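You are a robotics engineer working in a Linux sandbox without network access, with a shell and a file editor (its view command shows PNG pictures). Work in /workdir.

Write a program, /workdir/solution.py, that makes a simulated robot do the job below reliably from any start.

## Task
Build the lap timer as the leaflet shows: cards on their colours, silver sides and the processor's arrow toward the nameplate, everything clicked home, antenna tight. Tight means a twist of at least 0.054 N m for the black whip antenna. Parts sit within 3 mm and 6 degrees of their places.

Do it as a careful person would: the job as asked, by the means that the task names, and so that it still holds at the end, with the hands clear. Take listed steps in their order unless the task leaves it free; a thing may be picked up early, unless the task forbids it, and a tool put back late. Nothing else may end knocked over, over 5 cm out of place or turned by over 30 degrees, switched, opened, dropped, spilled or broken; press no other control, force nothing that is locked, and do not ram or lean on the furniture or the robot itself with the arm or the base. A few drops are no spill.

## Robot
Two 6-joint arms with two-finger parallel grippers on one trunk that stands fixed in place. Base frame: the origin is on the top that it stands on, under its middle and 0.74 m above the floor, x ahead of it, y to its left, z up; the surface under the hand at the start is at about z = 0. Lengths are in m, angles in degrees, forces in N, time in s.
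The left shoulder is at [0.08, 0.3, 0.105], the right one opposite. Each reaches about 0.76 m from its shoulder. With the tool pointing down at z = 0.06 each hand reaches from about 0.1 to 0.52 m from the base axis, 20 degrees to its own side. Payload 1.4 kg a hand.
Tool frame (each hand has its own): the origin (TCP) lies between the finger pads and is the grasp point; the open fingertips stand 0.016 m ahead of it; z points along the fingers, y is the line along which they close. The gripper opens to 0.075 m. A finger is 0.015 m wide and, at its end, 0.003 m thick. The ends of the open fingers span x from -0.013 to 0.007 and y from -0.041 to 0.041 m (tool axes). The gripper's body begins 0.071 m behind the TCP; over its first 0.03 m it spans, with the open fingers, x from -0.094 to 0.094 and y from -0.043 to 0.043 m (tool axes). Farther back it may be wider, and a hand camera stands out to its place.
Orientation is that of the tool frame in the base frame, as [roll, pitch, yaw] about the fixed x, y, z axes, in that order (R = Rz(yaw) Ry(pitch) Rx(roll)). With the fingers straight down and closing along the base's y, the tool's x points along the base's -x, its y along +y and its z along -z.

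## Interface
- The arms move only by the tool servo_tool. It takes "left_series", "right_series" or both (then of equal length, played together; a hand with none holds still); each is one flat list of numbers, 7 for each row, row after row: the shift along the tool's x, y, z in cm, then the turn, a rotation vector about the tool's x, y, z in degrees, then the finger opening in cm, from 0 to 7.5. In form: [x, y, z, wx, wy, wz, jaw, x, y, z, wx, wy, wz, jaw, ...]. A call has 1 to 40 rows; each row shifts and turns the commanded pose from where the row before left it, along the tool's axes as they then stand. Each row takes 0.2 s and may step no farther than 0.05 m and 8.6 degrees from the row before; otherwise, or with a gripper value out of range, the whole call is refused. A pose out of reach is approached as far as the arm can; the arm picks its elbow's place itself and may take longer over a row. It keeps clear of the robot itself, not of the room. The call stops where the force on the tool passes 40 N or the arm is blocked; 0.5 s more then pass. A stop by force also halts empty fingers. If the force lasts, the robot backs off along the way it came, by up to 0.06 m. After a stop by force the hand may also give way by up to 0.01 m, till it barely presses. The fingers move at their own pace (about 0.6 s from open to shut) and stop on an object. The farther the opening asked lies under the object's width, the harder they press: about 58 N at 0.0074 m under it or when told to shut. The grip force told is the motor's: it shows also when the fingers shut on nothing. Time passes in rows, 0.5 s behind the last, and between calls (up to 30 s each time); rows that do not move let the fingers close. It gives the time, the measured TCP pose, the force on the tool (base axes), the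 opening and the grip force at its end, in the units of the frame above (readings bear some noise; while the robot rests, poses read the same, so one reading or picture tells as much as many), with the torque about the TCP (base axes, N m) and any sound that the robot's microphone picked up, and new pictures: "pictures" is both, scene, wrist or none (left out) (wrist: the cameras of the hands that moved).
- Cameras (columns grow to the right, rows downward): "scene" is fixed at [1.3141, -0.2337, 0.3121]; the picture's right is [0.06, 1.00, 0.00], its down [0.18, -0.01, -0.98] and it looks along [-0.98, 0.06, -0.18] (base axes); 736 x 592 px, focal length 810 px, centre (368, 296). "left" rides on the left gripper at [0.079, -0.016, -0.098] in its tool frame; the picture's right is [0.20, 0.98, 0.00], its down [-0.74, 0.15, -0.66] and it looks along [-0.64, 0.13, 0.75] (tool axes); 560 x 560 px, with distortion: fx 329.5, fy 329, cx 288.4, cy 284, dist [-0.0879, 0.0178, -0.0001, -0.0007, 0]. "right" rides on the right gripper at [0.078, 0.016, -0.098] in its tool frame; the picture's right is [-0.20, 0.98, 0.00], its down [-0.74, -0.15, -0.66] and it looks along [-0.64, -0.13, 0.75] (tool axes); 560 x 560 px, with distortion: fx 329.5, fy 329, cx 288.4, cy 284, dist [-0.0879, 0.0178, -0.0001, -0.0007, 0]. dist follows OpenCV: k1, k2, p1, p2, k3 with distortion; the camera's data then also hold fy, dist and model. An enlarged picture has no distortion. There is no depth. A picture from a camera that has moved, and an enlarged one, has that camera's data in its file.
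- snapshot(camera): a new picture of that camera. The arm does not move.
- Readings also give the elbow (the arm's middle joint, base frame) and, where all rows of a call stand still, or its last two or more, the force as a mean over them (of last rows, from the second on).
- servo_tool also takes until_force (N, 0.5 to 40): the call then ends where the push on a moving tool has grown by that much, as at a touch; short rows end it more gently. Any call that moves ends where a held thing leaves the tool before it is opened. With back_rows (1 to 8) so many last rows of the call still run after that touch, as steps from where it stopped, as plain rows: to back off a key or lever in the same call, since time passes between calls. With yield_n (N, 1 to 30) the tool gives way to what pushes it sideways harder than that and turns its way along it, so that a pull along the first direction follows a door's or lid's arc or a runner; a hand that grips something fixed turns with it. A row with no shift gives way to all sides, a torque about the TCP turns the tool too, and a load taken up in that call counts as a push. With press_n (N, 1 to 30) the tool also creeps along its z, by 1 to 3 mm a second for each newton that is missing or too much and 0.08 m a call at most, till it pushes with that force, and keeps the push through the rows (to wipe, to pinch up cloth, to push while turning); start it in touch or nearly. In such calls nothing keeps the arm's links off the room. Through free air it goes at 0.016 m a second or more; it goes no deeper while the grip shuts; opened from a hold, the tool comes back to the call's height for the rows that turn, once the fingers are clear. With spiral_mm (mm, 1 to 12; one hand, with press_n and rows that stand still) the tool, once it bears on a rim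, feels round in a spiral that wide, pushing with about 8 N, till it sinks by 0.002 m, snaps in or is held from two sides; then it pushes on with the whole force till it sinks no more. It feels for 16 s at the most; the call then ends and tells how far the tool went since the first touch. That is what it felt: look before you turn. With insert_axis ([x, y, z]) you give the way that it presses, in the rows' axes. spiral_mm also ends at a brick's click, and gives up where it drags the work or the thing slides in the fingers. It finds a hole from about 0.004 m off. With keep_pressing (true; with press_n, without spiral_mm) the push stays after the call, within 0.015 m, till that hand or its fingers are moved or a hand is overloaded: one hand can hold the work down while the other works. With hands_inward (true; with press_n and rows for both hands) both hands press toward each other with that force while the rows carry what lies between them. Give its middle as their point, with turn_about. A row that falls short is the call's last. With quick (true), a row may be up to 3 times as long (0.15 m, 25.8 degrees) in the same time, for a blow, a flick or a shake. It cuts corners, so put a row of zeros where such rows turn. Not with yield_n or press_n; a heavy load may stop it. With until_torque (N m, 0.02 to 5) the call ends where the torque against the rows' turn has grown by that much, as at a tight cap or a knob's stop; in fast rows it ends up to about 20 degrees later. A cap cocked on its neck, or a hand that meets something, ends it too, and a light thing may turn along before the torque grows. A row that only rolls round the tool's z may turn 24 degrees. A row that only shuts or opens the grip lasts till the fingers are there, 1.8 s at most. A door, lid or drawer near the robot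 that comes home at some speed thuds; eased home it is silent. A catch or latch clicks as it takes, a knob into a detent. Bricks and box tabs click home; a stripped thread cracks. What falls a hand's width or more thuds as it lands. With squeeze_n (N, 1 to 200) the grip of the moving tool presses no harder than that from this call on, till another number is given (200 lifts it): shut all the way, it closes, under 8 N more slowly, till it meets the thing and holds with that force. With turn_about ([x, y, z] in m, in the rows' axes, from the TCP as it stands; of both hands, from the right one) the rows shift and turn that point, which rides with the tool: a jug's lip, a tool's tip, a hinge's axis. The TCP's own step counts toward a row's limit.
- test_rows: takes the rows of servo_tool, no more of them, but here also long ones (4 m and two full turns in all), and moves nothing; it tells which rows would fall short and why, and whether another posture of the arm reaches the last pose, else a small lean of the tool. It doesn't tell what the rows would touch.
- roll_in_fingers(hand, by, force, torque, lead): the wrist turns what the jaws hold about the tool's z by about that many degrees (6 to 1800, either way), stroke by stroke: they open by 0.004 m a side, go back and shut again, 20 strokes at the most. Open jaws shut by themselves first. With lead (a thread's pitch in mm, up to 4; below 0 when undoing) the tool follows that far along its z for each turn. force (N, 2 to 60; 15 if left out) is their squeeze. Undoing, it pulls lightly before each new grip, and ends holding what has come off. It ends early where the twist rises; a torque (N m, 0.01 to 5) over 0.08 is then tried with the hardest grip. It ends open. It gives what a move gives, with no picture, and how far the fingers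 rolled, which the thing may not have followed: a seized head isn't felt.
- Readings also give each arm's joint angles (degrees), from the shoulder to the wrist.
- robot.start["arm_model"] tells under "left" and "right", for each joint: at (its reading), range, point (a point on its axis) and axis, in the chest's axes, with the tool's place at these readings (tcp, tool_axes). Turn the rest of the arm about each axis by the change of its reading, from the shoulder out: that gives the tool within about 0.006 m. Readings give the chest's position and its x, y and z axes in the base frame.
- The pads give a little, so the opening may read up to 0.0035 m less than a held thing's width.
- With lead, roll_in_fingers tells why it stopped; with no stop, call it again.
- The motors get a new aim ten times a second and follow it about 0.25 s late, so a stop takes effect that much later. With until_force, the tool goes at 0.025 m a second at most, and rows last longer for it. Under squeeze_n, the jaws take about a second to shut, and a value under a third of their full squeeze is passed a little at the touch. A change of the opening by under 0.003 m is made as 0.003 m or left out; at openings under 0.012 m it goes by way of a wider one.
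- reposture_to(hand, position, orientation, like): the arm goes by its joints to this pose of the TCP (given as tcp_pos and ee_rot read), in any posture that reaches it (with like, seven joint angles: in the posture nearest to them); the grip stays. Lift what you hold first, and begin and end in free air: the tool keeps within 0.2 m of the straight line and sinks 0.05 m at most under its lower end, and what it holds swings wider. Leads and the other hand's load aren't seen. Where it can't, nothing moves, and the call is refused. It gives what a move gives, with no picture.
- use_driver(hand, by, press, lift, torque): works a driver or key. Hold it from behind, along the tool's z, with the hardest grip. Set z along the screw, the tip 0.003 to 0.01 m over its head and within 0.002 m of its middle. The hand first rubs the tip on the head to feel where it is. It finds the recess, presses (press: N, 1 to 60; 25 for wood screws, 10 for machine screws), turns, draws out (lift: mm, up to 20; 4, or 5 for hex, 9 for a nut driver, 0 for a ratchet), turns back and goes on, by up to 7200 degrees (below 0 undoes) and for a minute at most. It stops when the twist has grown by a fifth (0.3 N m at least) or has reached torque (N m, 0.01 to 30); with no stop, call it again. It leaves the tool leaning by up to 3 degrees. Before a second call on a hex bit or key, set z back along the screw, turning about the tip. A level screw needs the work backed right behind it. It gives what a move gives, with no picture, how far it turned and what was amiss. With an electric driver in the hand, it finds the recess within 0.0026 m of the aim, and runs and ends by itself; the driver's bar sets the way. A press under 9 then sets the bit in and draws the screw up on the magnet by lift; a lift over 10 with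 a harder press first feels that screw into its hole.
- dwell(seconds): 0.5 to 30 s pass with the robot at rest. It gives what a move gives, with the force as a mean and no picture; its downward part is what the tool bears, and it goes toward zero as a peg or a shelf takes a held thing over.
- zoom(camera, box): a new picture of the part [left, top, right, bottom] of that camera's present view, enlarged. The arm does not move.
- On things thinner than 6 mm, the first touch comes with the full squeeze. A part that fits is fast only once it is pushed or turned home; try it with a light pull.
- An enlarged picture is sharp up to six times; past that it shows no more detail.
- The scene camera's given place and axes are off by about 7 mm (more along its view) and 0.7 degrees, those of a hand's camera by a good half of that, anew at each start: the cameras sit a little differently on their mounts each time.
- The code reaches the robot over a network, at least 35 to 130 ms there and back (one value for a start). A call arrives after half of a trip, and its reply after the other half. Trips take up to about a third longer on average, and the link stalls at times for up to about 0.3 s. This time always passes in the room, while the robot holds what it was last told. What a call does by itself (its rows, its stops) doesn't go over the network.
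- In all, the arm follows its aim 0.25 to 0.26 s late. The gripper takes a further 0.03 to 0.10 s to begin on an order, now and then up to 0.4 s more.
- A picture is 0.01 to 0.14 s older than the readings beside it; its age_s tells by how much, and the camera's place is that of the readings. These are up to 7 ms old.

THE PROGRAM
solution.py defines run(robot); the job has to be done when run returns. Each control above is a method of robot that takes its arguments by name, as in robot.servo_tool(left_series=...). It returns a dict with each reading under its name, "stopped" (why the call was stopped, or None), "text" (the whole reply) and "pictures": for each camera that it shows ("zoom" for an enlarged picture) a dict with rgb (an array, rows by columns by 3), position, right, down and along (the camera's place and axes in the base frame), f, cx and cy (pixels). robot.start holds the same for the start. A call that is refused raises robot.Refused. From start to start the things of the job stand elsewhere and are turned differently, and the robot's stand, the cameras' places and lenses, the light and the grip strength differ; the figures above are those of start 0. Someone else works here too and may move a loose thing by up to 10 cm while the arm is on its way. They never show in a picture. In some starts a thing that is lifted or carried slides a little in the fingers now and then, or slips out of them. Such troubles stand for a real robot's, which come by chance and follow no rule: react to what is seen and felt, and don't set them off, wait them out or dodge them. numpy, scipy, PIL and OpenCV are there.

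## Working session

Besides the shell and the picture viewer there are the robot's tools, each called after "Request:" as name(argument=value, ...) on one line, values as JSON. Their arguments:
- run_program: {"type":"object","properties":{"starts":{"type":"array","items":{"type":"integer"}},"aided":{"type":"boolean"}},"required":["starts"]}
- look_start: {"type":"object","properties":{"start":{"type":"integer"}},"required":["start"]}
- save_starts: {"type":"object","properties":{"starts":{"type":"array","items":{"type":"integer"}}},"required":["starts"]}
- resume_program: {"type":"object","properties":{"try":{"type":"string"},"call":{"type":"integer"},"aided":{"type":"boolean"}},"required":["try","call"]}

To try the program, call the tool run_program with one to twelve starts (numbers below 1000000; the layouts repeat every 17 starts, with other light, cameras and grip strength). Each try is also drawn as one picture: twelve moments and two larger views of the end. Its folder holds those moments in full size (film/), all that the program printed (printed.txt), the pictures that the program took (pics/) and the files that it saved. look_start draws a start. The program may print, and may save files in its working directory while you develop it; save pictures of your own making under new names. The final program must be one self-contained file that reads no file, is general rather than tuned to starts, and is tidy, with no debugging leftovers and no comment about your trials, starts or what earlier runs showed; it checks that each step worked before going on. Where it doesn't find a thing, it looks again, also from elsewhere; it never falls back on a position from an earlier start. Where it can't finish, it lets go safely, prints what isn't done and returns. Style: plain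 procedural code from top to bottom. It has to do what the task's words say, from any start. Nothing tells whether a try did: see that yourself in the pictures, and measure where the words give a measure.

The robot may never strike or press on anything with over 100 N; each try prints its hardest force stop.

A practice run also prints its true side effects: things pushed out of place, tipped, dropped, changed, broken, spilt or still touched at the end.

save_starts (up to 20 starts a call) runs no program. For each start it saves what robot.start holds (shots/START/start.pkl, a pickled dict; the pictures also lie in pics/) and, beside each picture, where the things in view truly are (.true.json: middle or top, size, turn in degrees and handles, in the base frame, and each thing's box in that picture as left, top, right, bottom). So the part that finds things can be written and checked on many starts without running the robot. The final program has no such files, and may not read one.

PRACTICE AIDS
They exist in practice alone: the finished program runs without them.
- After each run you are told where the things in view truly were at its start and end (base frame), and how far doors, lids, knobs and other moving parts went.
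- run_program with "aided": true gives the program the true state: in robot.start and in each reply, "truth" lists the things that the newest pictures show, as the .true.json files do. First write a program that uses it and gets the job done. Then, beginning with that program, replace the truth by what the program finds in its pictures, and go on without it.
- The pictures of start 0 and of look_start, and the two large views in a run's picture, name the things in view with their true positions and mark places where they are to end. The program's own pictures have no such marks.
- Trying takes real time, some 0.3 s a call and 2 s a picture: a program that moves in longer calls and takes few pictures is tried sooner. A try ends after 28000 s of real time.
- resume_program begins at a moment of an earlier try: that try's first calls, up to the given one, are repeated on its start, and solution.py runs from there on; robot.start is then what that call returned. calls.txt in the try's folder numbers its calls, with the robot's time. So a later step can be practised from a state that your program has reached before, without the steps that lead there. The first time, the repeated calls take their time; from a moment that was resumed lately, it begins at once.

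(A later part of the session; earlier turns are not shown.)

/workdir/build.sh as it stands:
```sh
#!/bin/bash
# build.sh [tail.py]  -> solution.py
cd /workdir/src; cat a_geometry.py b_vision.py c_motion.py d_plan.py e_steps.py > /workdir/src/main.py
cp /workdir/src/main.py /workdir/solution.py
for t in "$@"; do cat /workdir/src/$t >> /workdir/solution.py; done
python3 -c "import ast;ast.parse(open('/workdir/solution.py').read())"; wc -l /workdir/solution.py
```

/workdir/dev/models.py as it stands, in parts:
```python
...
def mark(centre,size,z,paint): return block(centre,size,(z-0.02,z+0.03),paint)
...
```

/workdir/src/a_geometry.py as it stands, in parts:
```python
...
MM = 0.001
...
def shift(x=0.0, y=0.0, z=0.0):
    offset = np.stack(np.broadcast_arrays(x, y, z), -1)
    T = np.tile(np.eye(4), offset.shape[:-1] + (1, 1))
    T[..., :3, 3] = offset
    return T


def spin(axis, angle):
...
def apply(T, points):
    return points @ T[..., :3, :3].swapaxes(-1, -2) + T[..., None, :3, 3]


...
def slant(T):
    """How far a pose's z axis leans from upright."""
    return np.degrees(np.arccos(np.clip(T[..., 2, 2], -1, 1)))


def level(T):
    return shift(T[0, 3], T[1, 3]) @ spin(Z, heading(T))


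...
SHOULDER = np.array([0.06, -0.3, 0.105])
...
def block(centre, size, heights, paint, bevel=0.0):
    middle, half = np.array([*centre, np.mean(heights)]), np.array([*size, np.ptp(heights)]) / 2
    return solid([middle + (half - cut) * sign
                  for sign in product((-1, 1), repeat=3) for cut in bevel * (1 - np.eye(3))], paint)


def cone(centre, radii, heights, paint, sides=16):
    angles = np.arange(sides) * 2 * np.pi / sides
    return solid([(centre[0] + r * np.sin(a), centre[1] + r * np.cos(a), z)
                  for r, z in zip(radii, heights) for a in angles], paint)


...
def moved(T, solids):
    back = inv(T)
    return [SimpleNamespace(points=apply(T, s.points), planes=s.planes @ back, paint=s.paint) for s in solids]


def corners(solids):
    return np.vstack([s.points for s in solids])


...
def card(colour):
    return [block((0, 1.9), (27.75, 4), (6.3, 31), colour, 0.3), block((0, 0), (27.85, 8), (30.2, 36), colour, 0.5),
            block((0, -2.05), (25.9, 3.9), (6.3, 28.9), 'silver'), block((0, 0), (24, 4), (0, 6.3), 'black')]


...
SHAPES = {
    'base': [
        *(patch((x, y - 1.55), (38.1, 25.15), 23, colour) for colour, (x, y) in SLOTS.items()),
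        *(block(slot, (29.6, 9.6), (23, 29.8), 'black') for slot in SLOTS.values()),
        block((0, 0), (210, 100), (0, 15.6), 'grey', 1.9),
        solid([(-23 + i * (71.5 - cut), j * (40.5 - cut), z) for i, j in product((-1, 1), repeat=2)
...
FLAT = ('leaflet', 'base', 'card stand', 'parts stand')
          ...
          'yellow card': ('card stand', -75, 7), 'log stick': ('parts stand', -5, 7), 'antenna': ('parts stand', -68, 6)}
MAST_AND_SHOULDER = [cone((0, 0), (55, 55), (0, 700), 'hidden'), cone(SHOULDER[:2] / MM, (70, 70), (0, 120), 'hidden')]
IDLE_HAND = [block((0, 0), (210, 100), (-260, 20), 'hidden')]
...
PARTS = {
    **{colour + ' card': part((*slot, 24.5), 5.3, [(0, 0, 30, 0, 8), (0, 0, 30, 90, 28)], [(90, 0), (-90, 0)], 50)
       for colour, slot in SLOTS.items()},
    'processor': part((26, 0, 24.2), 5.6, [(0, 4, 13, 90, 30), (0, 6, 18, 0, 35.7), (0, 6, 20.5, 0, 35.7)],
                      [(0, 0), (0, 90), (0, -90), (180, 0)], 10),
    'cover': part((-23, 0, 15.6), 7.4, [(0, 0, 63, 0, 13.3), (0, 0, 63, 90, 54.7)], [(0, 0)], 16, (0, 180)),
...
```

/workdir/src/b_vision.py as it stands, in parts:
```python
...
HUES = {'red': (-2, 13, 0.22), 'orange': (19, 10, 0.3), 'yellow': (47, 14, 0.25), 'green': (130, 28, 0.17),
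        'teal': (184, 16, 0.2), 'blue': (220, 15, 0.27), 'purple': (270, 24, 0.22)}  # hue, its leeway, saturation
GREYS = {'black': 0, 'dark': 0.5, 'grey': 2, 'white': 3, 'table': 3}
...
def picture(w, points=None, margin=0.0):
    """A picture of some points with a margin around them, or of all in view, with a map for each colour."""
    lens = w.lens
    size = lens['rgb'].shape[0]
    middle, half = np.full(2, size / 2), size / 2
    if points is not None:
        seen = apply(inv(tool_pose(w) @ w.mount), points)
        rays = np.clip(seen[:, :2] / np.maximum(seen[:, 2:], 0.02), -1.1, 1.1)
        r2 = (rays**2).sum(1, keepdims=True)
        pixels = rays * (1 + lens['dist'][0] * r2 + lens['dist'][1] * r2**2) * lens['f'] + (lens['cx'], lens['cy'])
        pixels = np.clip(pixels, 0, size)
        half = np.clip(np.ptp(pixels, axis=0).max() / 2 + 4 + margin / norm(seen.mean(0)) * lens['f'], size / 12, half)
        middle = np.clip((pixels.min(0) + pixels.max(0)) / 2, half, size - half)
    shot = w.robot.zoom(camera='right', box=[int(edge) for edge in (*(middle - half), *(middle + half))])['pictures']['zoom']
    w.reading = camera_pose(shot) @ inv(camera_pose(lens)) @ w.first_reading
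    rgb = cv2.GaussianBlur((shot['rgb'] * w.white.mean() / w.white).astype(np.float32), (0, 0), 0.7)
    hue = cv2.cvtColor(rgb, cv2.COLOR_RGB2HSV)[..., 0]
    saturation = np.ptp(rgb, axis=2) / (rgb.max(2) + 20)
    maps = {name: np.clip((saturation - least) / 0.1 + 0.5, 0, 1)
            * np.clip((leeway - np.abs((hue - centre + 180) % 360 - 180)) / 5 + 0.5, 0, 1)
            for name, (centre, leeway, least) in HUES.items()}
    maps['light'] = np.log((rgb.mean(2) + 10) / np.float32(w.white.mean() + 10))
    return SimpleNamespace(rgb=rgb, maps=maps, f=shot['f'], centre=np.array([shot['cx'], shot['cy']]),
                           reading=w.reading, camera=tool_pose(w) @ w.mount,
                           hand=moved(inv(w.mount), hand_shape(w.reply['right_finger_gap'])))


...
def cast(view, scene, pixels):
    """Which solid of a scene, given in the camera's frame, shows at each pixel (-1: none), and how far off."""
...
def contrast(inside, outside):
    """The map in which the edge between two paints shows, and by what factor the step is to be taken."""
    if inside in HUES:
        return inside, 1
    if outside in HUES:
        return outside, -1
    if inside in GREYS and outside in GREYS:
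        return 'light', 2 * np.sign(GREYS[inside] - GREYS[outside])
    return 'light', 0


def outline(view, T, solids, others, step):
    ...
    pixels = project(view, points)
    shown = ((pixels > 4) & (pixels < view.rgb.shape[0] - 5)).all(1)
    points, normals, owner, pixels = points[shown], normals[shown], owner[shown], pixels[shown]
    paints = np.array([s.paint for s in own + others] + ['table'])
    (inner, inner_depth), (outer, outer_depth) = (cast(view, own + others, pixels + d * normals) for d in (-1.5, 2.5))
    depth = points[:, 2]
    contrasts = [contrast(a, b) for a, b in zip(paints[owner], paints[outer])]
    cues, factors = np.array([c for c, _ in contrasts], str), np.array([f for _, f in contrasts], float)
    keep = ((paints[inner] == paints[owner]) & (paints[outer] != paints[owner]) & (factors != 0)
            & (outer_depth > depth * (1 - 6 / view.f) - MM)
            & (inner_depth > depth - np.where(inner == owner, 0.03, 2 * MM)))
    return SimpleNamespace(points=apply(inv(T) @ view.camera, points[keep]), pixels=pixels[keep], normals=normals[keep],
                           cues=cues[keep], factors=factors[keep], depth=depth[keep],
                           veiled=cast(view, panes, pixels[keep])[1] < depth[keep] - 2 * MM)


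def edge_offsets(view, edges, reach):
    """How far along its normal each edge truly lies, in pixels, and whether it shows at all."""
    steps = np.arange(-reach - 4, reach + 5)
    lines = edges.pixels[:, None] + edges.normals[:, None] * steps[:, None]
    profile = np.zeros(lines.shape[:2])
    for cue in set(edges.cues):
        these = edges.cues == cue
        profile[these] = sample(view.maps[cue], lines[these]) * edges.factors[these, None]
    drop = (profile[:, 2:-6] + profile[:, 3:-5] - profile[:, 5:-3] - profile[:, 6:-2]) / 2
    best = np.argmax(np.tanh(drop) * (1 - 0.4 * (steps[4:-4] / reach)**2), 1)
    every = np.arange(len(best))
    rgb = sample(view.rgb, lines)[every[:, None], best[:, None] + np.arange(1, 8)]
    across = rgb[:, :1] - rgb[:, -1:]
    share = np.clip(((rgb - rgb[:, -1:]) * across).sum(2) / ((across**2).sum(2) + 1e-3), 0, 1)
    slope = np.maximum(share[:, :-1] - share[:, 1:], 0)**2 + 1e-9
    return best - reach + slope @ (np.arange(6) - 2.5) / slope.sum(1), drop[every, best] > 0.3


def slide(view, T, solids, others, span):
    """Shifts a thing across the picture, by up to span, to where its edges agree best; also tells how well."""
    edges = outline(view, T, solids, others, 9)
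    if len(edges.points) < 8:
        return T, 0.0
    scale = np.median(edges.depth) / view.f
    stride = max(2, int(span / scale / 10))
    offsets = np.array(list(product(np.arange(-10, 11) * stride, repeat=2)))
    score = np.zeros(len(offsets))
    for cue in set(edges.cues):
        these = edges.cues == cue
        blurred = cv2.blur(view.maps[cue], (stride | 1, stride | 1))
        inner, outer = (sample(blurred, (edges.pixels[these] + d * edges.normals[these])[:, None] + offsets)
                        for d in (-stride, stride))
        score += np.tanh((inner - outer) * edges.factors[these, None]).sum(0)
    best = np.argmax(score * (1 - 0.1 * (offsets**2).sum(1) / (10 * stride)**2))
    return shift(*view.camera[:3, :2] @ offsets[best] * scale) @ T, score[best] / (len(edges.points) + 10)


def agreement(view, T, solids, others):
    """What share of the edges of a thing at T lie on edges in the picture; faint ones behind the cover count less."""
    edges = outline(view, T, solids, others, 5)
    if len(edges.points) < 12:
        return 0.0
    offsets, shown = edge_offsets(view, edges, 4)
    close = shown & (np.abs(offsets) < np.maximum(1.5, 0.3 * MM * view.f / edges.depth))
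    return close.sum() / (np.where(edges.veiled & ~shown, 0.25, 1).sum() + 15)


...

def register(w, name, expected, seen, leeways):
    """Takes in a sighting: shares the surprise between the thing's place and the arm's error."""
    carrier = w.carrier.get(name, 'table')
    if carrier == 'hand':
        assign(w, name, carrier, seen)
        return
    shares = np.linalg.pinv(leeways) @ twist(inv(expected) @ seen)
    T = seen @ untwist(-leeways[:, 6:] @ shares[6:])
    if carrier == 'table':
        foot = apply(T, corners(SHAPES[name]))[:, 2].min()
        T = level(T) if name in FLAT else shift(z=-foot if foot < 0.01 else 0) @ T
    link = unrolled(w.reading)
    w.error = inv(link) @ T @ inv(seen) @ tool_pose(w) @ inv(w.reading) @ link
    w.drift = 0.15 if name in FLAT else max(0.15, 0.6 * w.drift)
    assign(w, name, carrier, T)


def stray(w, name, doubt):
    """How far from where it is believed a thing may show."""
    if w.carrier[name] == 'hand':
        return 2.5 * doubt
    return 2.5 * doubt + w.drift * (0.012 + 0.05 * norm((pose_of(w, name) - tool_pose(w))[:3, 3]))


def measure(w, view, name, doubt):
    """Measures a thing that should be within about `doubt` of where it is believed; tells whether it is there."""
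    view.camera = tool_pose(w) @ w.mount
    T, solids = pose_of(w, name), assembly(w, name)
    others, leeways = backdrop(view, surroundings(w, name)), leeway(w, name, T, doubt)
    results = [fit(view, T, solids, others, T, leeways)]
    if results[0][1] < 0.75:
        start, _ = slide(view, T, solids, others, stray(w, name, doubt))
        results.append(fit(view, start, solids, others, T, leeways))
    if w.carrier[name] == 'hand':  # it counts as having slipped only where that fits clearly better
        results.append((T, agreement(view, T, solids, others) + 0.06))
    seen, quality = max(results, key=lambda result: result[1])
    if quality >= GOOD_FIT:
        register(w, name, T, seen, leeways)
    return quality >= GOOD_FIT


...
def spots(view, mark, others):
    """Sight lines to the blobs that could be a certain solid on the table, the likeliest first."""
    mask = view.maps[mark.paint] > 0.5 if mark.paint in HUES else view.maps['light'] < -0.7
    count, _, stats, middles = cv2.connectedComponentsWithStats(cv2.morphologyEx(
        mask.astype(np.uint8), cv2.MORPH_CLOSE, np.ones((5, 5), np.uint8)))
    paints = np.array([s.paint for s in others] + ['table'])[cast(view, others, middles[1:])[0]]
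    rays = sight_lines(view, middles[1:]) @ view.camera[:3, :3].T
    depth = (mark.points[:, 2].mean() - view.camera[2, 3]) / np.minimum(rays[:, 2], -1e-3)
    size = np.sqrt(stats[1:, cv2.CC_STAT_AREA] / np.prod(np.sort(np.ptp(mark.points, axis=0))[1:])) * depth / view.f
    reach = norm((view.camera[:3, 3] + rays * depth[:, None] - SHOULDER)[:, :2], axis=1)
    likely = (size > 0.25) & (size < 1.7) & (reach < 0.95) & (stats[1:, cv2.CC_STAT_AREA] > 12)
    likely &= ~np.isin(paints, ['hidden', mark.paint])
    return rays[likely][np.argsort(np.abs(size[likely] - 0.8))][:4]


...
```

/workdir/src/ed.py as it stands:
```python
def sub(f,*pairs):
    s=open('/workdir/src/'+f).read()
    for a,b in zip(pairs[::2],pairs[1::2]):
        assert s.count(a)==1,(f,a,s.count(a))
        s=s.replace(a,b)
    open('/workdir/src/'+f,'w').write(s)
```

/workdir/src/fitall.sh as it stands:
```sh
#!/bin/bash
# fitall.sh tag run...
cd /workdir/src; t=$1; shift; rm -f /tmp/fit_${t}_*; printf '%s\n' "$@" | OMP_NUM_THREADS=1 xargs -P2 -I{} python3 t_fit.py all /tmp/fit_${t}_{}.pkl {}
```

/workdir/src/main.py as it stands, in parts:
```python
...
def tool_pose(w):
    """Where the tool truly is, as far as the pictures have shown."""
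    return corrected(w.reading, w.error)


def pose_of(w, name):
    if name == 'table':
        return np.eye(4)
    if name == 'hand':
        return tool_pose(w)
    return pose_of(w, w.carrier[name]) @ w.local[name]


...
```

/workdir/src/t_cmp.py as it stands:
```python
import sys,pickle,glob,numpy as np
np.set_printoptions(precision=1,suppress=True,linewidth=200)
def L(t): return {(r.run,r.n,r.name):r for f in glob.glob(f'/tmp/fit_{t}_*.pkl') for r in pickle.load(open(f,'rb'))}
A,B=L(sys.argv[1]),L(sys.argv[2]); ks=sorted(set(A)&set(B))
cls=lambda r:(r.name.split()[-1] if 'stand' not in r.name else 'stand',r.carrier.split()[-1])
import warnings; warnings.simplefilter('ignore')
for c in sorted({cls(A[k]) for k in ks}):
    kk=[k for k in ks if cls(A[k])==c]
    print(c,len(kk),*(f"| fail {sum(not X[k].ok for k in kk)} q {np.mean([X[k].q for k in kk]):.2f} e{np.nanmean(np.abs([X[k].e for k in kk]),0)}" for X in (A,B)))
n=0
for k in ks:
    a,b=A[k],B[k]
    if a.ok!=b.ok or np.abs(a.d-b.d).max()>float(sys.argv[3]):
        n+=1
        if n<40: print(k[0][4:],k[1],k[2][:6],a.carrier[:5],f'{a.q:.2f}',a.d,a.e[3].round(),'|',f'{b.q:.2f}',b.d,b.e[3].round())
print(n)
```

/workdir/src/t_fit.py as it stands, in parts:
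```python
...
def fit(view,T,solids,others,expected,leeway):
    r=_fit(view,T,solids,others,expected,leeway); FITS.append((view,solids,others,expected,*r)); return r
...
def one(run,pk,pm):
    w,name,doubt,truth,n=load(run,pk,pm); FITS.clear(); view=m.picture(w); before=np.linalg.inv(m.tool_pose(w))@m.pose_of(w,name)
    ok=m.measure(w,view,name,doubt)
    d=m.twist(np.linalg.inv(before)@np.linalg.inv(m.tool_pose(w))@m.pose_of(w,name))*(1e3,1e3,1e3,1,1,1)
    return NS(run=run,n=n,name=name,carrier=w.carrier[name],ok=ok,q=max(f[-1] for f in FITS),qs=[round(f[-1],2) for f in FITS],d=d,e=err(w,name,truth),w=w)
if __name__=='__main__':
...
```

```bash
cd /workdir/src; cat > /tmp/e1.py <<'E'
import sys; sys.path.insert(0,'/workdir/src')
from ed import sub
sub('a_geometry.py',
"block((0, 0), (24, 4), (0, 6.3), 'black')]","block((0, 0), (21, 2), (0, 6.3), 'silver')]",
"""MAST_AND_SHOULDER = [cone((0, 0), (55, 55), (0, 700), 'hidden'), cone(SHOULDER[:2] / MM, (70, 70), (0, 120), 'hidden')]""",
"""MAST_AND_SHOULDER = [cone((0, 0), (55, 40), (0, 100), 'hidden'), cone(SHOULDER[:2] / MM, (70, 70), (0, 120), 'hidden'),
                     *moved(shift(z=0.09) @ spin(Y, -15), [cone((0, 0), (28, 28), (0, 600), 'hidden')])]""")
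sub('b_vision.py',
'''    """The map in which the edge between two paints shows, and by what factor the step is to be taken."""
    if inside in HUES:
        return inside, 1
    if outside in HUES:
        return outside, -1
    if inside in GREYS and outside in GREYS:
        return 'light', 2 * np.sign(GREYS[inside] - GREYS[outside])
    return 'light', 0
''','''    """The map in which the edge between two paints shows, and by what factor the step is to be taken."""
    if inside in HUES and inside != outside:
        return inside, 1
    if outside in HUES and inside != outside:
        return outside, -1
    if inside in GREYS and outside in GREYS:
        return 'light', 2 * np.sign(GREYS[inside] - GREYS[outside])
    return 'shade', 2 * (outside != 'hidden')
''',
"""    maps['light'] = np.log(""","""    maps['light'] = maps['shade'] = np.log(""",
'''with a map for each colour."""''','''with a map for each colour.

    'shade' is the map of light once more, for edges of which either side may be the lighter one.
    """''',
"""    keep = ((paints[inner] == paints[owner]) & (paints[outer] != paints[owner]) & (factors != 0)
""","""    keep = ((paints[inner] == paints[owner]) & ((paints[outer] != paints[owner]) | (outer >= len(own))) & (factors != 0)
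""",
"""                           veiled=cast(view, panes, pixels[keep])[1] < depth[keep] - 2 * MM)""",
"""                           faint=((cues == 'shade') | (cast(view, panes, pixels)[1] < depth - 2 * MM))[keep])""",
"""    best = np.argmax(np.tanh(drop)""","""    drop = np.where((edges.cues == 'shade')[:, None], np.abs(drop), drop)
    best = np.argmax(np.tanh(drop)""",
"""    for cue in set(edges.cues):
        these = edges.cues == cue
        blurred""","""    for cue in set(edges.cues) - {'shade'}:
        these = edges.cues == cue
        blurred""",
"score[best] / (len(edges.points) + 10)","score[best] / ((edges.cues != 'shade').sum() + 10)",
"faint ones behind the cover count less.","faint ones that don't show count less.",
"np.where(edges.veiled & ~shown","np.where(edges.faint & ~shown",
"""    paints = np.array([s.paint for s in others] + ['table'])[cast(view, others, middles[1:])[0]]
""","""    hit, behind = cast(view, others, middles[1:])
""",
"""    likely &= ~np.isin(paints, ['hidden', mark.paint])
""","""    likely &= (depth < behind + 0.05) & ~np.isin(np.array([s.paint for s in others] + ['table'])[hit], ['hidden', mark.paint])
""",
"""    if carrier == 'table':
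        foot = apply(T, corners(SHAPES[name]))[:, 2].min()
        T = level(T) if name in FLAT else shift(z=-foot if foot < 0.01 else 0) @ T
""","""    if carrier == 'table':
        T = level(T) if name in FLAT else settled(name, T)
""",
'''def register(''','''def settled(name, T):
    """A part's pose, put right onto the table and flat on one of its sides where it is nearly so."""
    rest = min(np.r_[[np.eye(4)], PARTS[name].rests], key=lambda rest: slant(T @ inv(rest)))
    if slant(T @ inv(rest)) < 3:
        T = shift(z=T[2, 3]) @ level(T @ inv(rest)) @ rest
    foot = apply(T, corners(SHAPES[name]))[:, 2].min()
    return shift(z=-foot if foot < 0.01 else 0) @ T


def register(''')
E
python3 /tmp/e1.py; cd ..; ./build.sh dbg.py; cd src; python3 t_fit.py one 025_start1 322 025_start6 214 219 220 243:y 025_start5 98 103 105:r 025_start2 283
```

```text
1557 /workdir/solution.py
322 cover table True [np.float64(0.4), np.float64(0.58)] [-7.5  4.   4.6  0.3 -1.  -0.8] [nan nan nan  0.]
214 yellow card base False [np.float64(0.4), np.float64(0.41)] [-0.  0.  0.  0.  0.  0.] [ -5.7  -1.2   1.1 -19.6]
219 yellow card base False [np.float64(0.43), np.float64(0.44)] [ 0.  0.  0. -0.  0. -0.] [ -5.6  -0.9   1.  -19.7]
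220 yellow card base True [np.float64(0.42), np.float64(0.63)] [ 1.8  1.7  6.7 -1.8  2.6 -1.4] [ -3.5   0.9   7.6 -16.7]
243 yellow card hand True [np.float64(0.47), np.float64(0.47)] [ 0.  0. -0.  0.  0.  0.] [ -4.5   1.4   6.3 -16.4]
98 red card hand True [np.float64(0.92)] [-0.7  2.  -0.1  1.6 -0.2  0.1] [nan nan nan nan]
103 red card hand True [np.float64(0.85)] [ 0.  0.  0. -0.  0.  0.] [ 0.2 -0.8  0.7 -0.3]
105 red card hand True [np.float64(0.75)] [-0.  0.  0.  0. -0.  0.] [ 0.2 -1.1  0.5 -0.4]
283 processor base True [np.float64(0.52), np.float64(0.52)] [-0.8 -1.9 -1.   0.4  0.4  0. ] [-0.1  2.9  3.9  1. ]
```

View /workdir/pics/m.png

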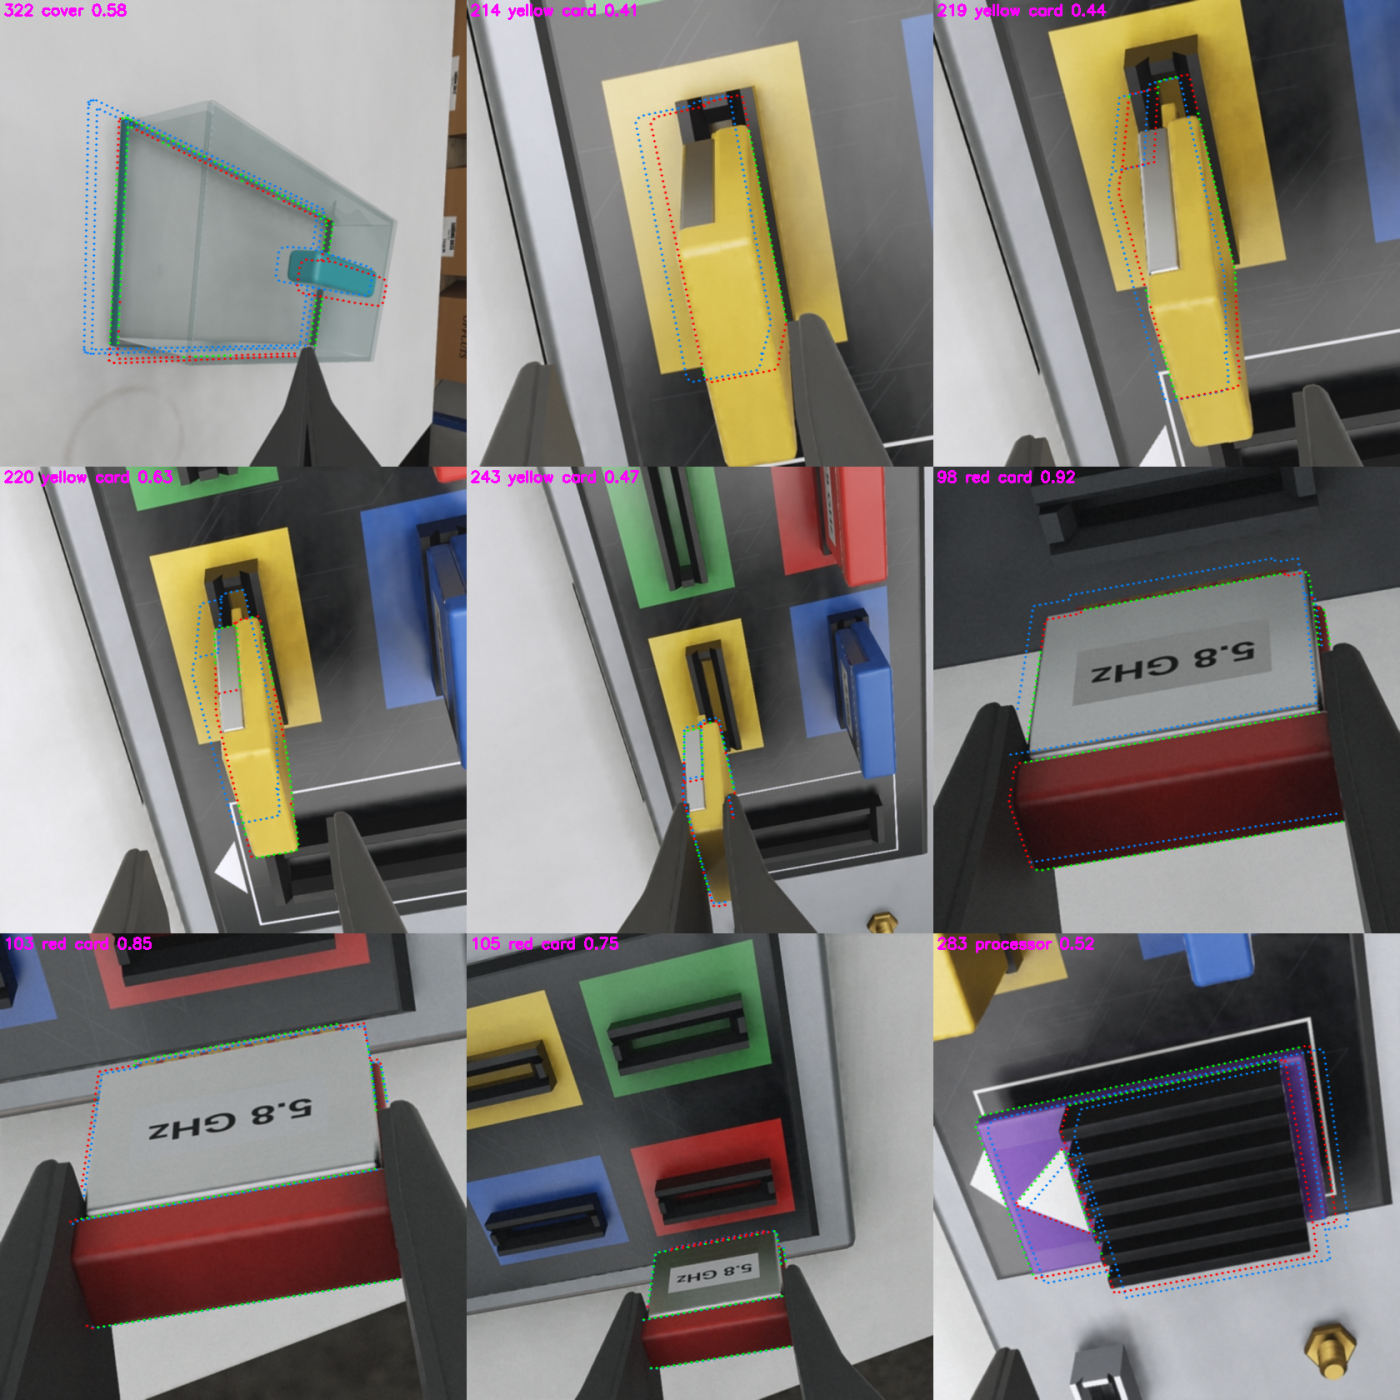

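```bash
cd /workdir/src; cat > /tmp/e1.py <<'E'
import sys; sys.path.insert(0,'/workdir/src')
from ed import sub
sub('b_vision.py',
"""    results = [fit(view, T, solids, others, T, leeways)]
    if results[0][1] < 0.75:
        start, _ = slide(view, T, solids, others, stray(w, name, doubt))
        results.append(fit(view, start, solids, others, T, leeways))
    if w.carrier[name] == 'hand':  # it counts as having slipped only where that fits clearly better
        results.append((T, agreement(view, T, solids, others) + 0.06))
    seen, quality = max(results, key=lambda result: result[1])
""","""    results = [fit(view, T, solids, others, T, leeways)]
    if w.carrier[name] == 'hand':  # it counts as having slipped only where that fits clearly better
        results.append((T, agreement(view, T, solids, others) + 0.06))
    if results[0][1] < 0.75:
        start, _ = slide(view, T, solids, others, stray(w, name, doubt))
        results.append(fit(view, start, solids, others, T, leeways))
        bold, quality = fit(view, start, solids, others, T, 4 * leeways)
        results.append((bold, quality - 0.1))
    seen, quality = max(results, key=lambda result: result[1])
""")
E
python3 /tmp/e1.py; cd ..; ./build.sh dbg.py; cd src; sed -i 's/qs=\[round(f\[-1\],2)/qs=[round(float(f[-1]),2)/' t_fit.py; python3 t_fit.py one 025_start1 322 025_start6 214 219 220 243:y 268 269 025_start2 283 025_start3 351; ./fitall.sh new 025_start{1,2,3,4,5,6}; python3 t_cmp.py old new 2
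```

```text
1559 /workdir/solution.py
322 cover table True [0.4, 0.58, 0.58] [-7.5  4.   4.6  0.3 -1.  -0.8] [nan nan nan  0.]
214 yellow card base True [0.4, 0.41, 0.58] [ 3.6  1.8  0.8 -0.2 -0.   0.9] [ -5.1  -0.9   1.7 -19.7]
219 yellow card base True [0.43, 0.44, 0.7] [ 2.   1.6  5.8 -1.2  3.4 -0.9] [ -4.4  -0.3   5.4 -16.3]
220 yellow card base True [0.42, 0.63, 0.82] [ 1.3  1.5  0.5  0.1 15.7 -0.9] [ 0.2  0.2  0.8 -4.1]
243 yellow card hand True [0.47, 0.47, 0.51] [ 0.  0. -0.  0.  0.  0.] [ -4.5   1.4   6.3 -16.4]
268 yellow card hand False [0.41, 0.42, 0.53] [ 0.  0.  0.  0. -0. -0.] [nan nan nan nan]
269 yellow card hand True [0.52, 0.52, 0.58] [ 0.3 -0.1  0.8  1.  -0.8  0.6] [nan nan nan nan]
283 processor base True [0.52, 0.52, 0.89] [ 0.5 -3.2 -5.1 -0.7  1.1 -0.3] [0.3 2.9 0.8 1.1]
351 log stick base False [0.06, 0.35, 0.38] [ 0.  0.  0. -0.  0.  0.] [ -8.8  -0.5   4.4 -26.7]
('antenna', 'base') 3 | fail 0 q 0.73 e[0.1 1.  1.8 0.4] | fail 0 q 0.83 e[0.7 0.9 2.2 1.2]
('antenna', 'hand') 5 | fail 0 q 0.72 e[1.4 1.4 1.6 0.9] | fail 0 q 0.73 e[1.4 1.4 1.6 0.9]
('antenna', 'stand') 7 | fail 0 q 0.78 e[nan nan nan 0.9] | fail 0 q 0.78 e[nan nan nan 0.9]
('base', 'table') 403 | fail 5 q 0.74 e[nan nan nan  0.] | fail 5 q 0.74 e[nan nan nan  0.]
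('card', 'base') 28 | fail 1 q 0.70 e[1.2 0.5 1.5 4.7] | fail 0 q 0.77 e[1.1 0.4 1.3 3.8]
('card', 'hand') 265 | fail 17 q 0.65 e[1.5 0.5 2.4 5. ] | fail 13 q 0.70 e[1.3 0.5 2.3 4.7]
('card', 'stand') 85 | fail 0 q 0.87 e[nan nan nan 0.3] | fail 0 q 0.87 e[nan nan nan 0.3]
('cover', 'base') 2 | fail 0 q 0.87 e[0.2 0.4 0.5 0.3] | fail 0 q 0.87 e[0.2 0.4 0.5 0.3]
('cover', 'hand') 15 | fail 0 q 0.86 e[0.5 0.4 1.7 0.3] | fail 0 q 0.86 e[0.5 0.4 1.7 0.3]
('cover', 'table') 28 | fail 1 q 0.82 e[nan nan nan 0.7] | fail 0 q 0.84 e[nan nan nan  0.]
('leaflet', 'table') 21 | fail 0 q 0.66 e[nan nan nan  0.] | fail 0 q 0.67 e[nan nan nan  0.]
('processor', 'base') 13 | fail 0 q 0.80 e[1.2 1.3 2.  1.2] | fail 0 q 0.88 e[1.1 1.3 1.5 1.1]
('processor', 'hand') 58 | fail 1 q 0.86 e[0.6 0.4 0.9 0.6] | fail 1 q 0.87 e[0.6 0.4 0.9 0.6]
('processor', 'table') 38 | fail 2 q 0.78 e[nan nan nan 3.3] | fail 2 q 0.81 e[nan nan nan 2.4]
('stand', 'table') 47 | fail 0 q 0.83 e[nan nan nan  0.] | fail 0 q 0.83 e[nan nan nan  0.]
('stick', 'base') 3 | fail 2 q 0.45 e[ 6.   0.4  3.1 18.1] | fail 2 q 0.55 e[ 6.   0.4  3.1 18.1]
('stick', 'hand') 12 | fail 0 q 0.74 e[0.8 0.6 1.9 0.8] | fail 0 q 0.75 e[0.8 0.6 1.9 0.7]
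('stick', 'stand') 8 | fail 0 q 0.81 e[nan nan nan 0.7] | fail 0 q 0.83 e[nan nan nan 0.7]
start1 263 proces table 0.49 [ 0.8 -0.3 -1.1 -0.   0.6  0.1] 7.0 | 0.90 [-0.3 -0.1  0.4  0.2  7.9  0. ] 2.0
start2 283 proces base 0.52 [-0.8 -1.9 -1.   0.4  0.4  0. ] 1.0 | 0.89 [ 0.5 -3.2 -5.1 -0.7  1.1 -0.3] 1.0
start2 314 proces base 0.51 [ 2.9  0.8  0.4  0.8  0.5 -0.2] 1.0 | 0.90 [ 4.6 -0.4 -4.4 -0.1  1.  -0.5] 1.0
start2 318 proces base 0.50 [ 1.1  0.2  0.5  1.1 -0.  -1.4] -3.0 | 0.79 [ 0.4  0.8  1.2  4.7  1.1 -0.4] -1.0
start3 108 blue c hand 0.74 [-0.4  0.6  0.1 -0.3  1.2  0. ] nan | 0.83 [ 0.9  0.1 -0.9 -1.1 -1.6  0.7] nan
start3 274 cover table 0.30 [ 0. -0. -0. -0.  0.  0.] 3.0 | 0.74 [-25.7 -13.8  -1.5   0.7   5.1   0.4] 0.0
start4 197 yellow hand 0.80 [ 0.4  0.9 -0.9  0.5  0.  -0. ] -3.0 | 0.70 [-0.1 -0.7 -0.6 -2.1  0.  -0. ] -1.0
start4 199 yellow hand 0.83 [-0.  0.  0. -0.  0. -0.] -3.0 | 0.76 [ 0.  -1.6  0.3 -2.5  0.  -0. ] -0.0
start5 115 red ca hand 0.79 [ 0.  0.  0.  0. -0.  0.] -3.0 | 0.80 [-0.  -1.7  0.5 -2.3  0.  -0. ] -1.0
start5 150 red ca base 0.80 [ 0.1  1.2  1.2 -0.4  0.6 -0.5] -3.0 | 0.92 [-0.9 -0.2  0.9 -3.   2.5  0.6] -0.0
start5 164 blue c hand 0.54 [-0.1  1.7 -0.6 -0.8 -0.   0.1] nan | 0.86 [-1.   3.6 -1.5  1.3 -0.6 -0.3] nan
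start5 190 blue c base 0.82 [-0.4  1.   0.9 -0.4  1.1 -0.5] -3.0 | 0.81 [-0.1 -0.2  0.9 -2.5  0.5 -0.8] -2.0
start5 238 yellow base 0.88 [-0.5  1.2  0.6 -0.5  0.7 -0.9] -2.0 | 0.89 [-0.7 -0.2  0.6 -2.9  1.  -0.7] -0.0
start5 296 proces table 0.51 [ 4.9 -7.  -0.5 -2.3  1.4 -5.5] 9.0 | 0.87 [  4.3  -8.5   2.8 -10.9   1.9  -6.8] 1.0
start6 214 yellow base 0.47 [ 0.3  1.7 -0.1 -0.   0.1  0.9] -20.0 | 0.58 [ 3.6  1.8  0.8 -0.2 -0.   0.9] -20.0
start6 219 yellow base 0.45 [ 0.  0.  0. -0.  0. -0.] -20.0 | 0.70 [ 2.   1.6  5.8 -1.2  3.4 -0.9] -16.0
start6 220 yellow base 0.65 [ 1.8  1.7  6.8 -1.8  2.5 -1.4] -17.0 | 0.82 [ 1.3  1.5  0.5  0.1 15.7 -0.9] -4.0
start6 301 yellow hand 0.36 [0. 0. 0. 0. 0. 0.] nan | 0.51 [ 0.3 -0.2  0.3  0.2 -0.2 -0.1] nan
start6 302 yellow hand 0.42 [0. 0. 0. 0. 0. 0.] nan | 0.53 [-0.2  0.6  1.7  1.2 -1.1  0.1] nan
start6 303 yellow hand 0.50 [-5.   0.5  2.3  1.   7.4 -0.7] nan | 0.59 [ 1.1  0.4 -1.5  1.7 -1.   0.1] nan
start6 312 yellow hand 0.45 [-0.  0. -0.  0.  0.  0.] -12.0 | 0.63 [ 3.  -0.2 -0.2 -0.2 -0.2  0.3] -11.0
start6 314 yellow hand 0.46 [-0. -0. -0. -0.  0. -0.] -12.0 | 0.62 [ 3.2 -0.2 -0.3 -0.1 -0.7  0.3] -11.0
start6 316 yellow hand 0.44 [ 0.  0. -0. -0.  0.  0.] -11.0 | 0.58 [ 2.9 -0.1  0.2 -0.2 -0.6  0.4] -12.0
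start6 318 yellow hand 0.48 [ 0.  0.  0.  0. -0. -0.] -12.0 | 0.62 [ 2.9 -0.2 -0.1 -0.1  0.1  0.4] -12.0
start6 320 yellow hand 0.47 [-0. -0.  0.  0.  0.  0.] -12.0 | 0.59 [ 3.6 -0.2 -0.7  0.  -1.   0.4] -12.0
start6 322 yellow hand 0.48 [ 0.6 -0.1  0.1 -0.1 -0.1 -0. ] -11.0 | 0.61 [ 2.9 -0.2 -0.  -0.1 -0.1  0.4] -12.0
start6 360 yellow hand 0.51 [ 0.4 -0.2 -1.6  1.1 -2.9  0.1] nan | 0.54 [-1.  -0.1  0.1  0.9 -0.5  0.1] nan
start6 448 yellow hand 0.50 [-3.6  1.3  1.   2.   3.8  0.1] nan | 0.49 [-0.3  1.3 -0.8  2.4 -1.1  1. ] nan
start6 475 yellow hand 0.45 [ 0.  0.  0.  0.  0. -0.] nan | 0.45 [ 0.3 -0.6 -0.7 -0.6  2.5  0.5] nan
start6 483 yellow hand 0.39 [ 0.  0.  0.  0.  0. -0.] -10.0 | 0.61 [-1.9 -0.  -7.5  2.6 10.7  0.3] 0.0
30
```

```bash
cd /workdir/src; cat > /tmp/e1.py <<'E'
import sys; sys.path.insert(0,'/workdir/src')
from ed import sub
sub('b_vision.py',
"""        bold, quality = fit(view, start, solids, others, T, 4 * leeways)
        results.append((bold, quality - 0.1))
    seen, quality = max(results, key=lambda result: result[1])
""","""    for start in tipped(w, name):
        if max(quality for _, quality in results) < 0.65:
            bold, quality = fit(view, slide(view, start, solids, others, stray(w, name, doubt))[0], solids, others, start, 4 * leeways)
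            results.append((bold, quality - 0.1))
    seen, quality = max(results, key=lambda result: result[1])
""",
'''def measure(''','''def tipped(w, name):
    """A thing's believed pose, and those into which it could have tipped from there."""
    T = pose_of(w, name)
    if w.carrier[name] == 'hand':
        pivot, turns = tool_pose(w) @ shift(z=0.01), spin(Y, (0, -12, 12, -25, 25))
    elif name in FLAT:
        return [T]
    else:
        angles = (-4, 4) if name == 'cover' else (-18, 18)
        pivot, turns = level(T) @ shift(z=T[2, 3]), np.r_[[np.eye(4)], spin(X, angles), spin(Y, angles)]
    return pivot @ turns @ inv(pivot) @ T


def measure(''')
E
python3 /tmp/e1.py; cd ..; ./build.sh dbg.py; cd src;  python3 t_fit.py one 025_start1 322 025_start6 214 219 243:y 268 269 312:y 025_start3 350 351 
```

```text
1574 /workdir/solution.py
322 cover table True [0.4, 0.58, 0.58, 0.81] [-15.1   0.9  -3.9   1.    1.7  -1.8] [nan nan nan  0.]
214 yellow card base True [0.4, 0.41, 0.58, 0.41, 0.38, 0.31, 0.8] [ 0.4  1.7  0.4  0.  20.4 -0.4] [ 0.4 -0.9  0.2 -0.6]
219 yellow card base True [0.43, 0.44, 0.7, 0.28, 0.21, 0.48, 0.88] [ 0.4  1.5  0.2  0.3 20.1 -1.1] [ 0.5 -0.7  0.1 -0.7]
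243 yellow card hand True [0.47, 0.47, 0.51, 0.48, 0.5, 0.24, 0.47] [ 0.  0. -0.  0.  0.  0.] [ -4.5   1.4   6.3 -16.4]
268 yellow card hand False [0.41, 0.42, 0.53, 0.46, 0.53, 0.3, 0.41] [ 0.  0.  0.  0. -0. -0.] [nan nan nan nan]
269 yellow card hand True [0.52, 0.52, 0.58, 0.57, 0.52, 0.44, 0.43] [ 0.3 -0.1  0.8  1.  -0.8  0.6] [nan nan nan nan]
312 yellow card hand True [0.41, 0.44, 0.63, 0.48, 0.59, 0.35, 0.53] [ 3.  -0.2 -0.2 -0.2 -0.2  0.3] [ -5.    1.1   7.8 -11.3]
350 log stick base False [0.08, 0.08, 0.33, 0.23, 0.17, 0.14, 0.53] [ 0.  0.  0. -0.  0.  0.] [ -8.8  -0.5   4.4 -26.7]
351 log stick base True [0.06, 0.35, 0.38, 0.28, 0.16, 0.34, 0.73] [-0.6 -0.8 -4.  -2.1 22.9  0.3] [-0.4 -0.1 -1.4 -4.5]
```

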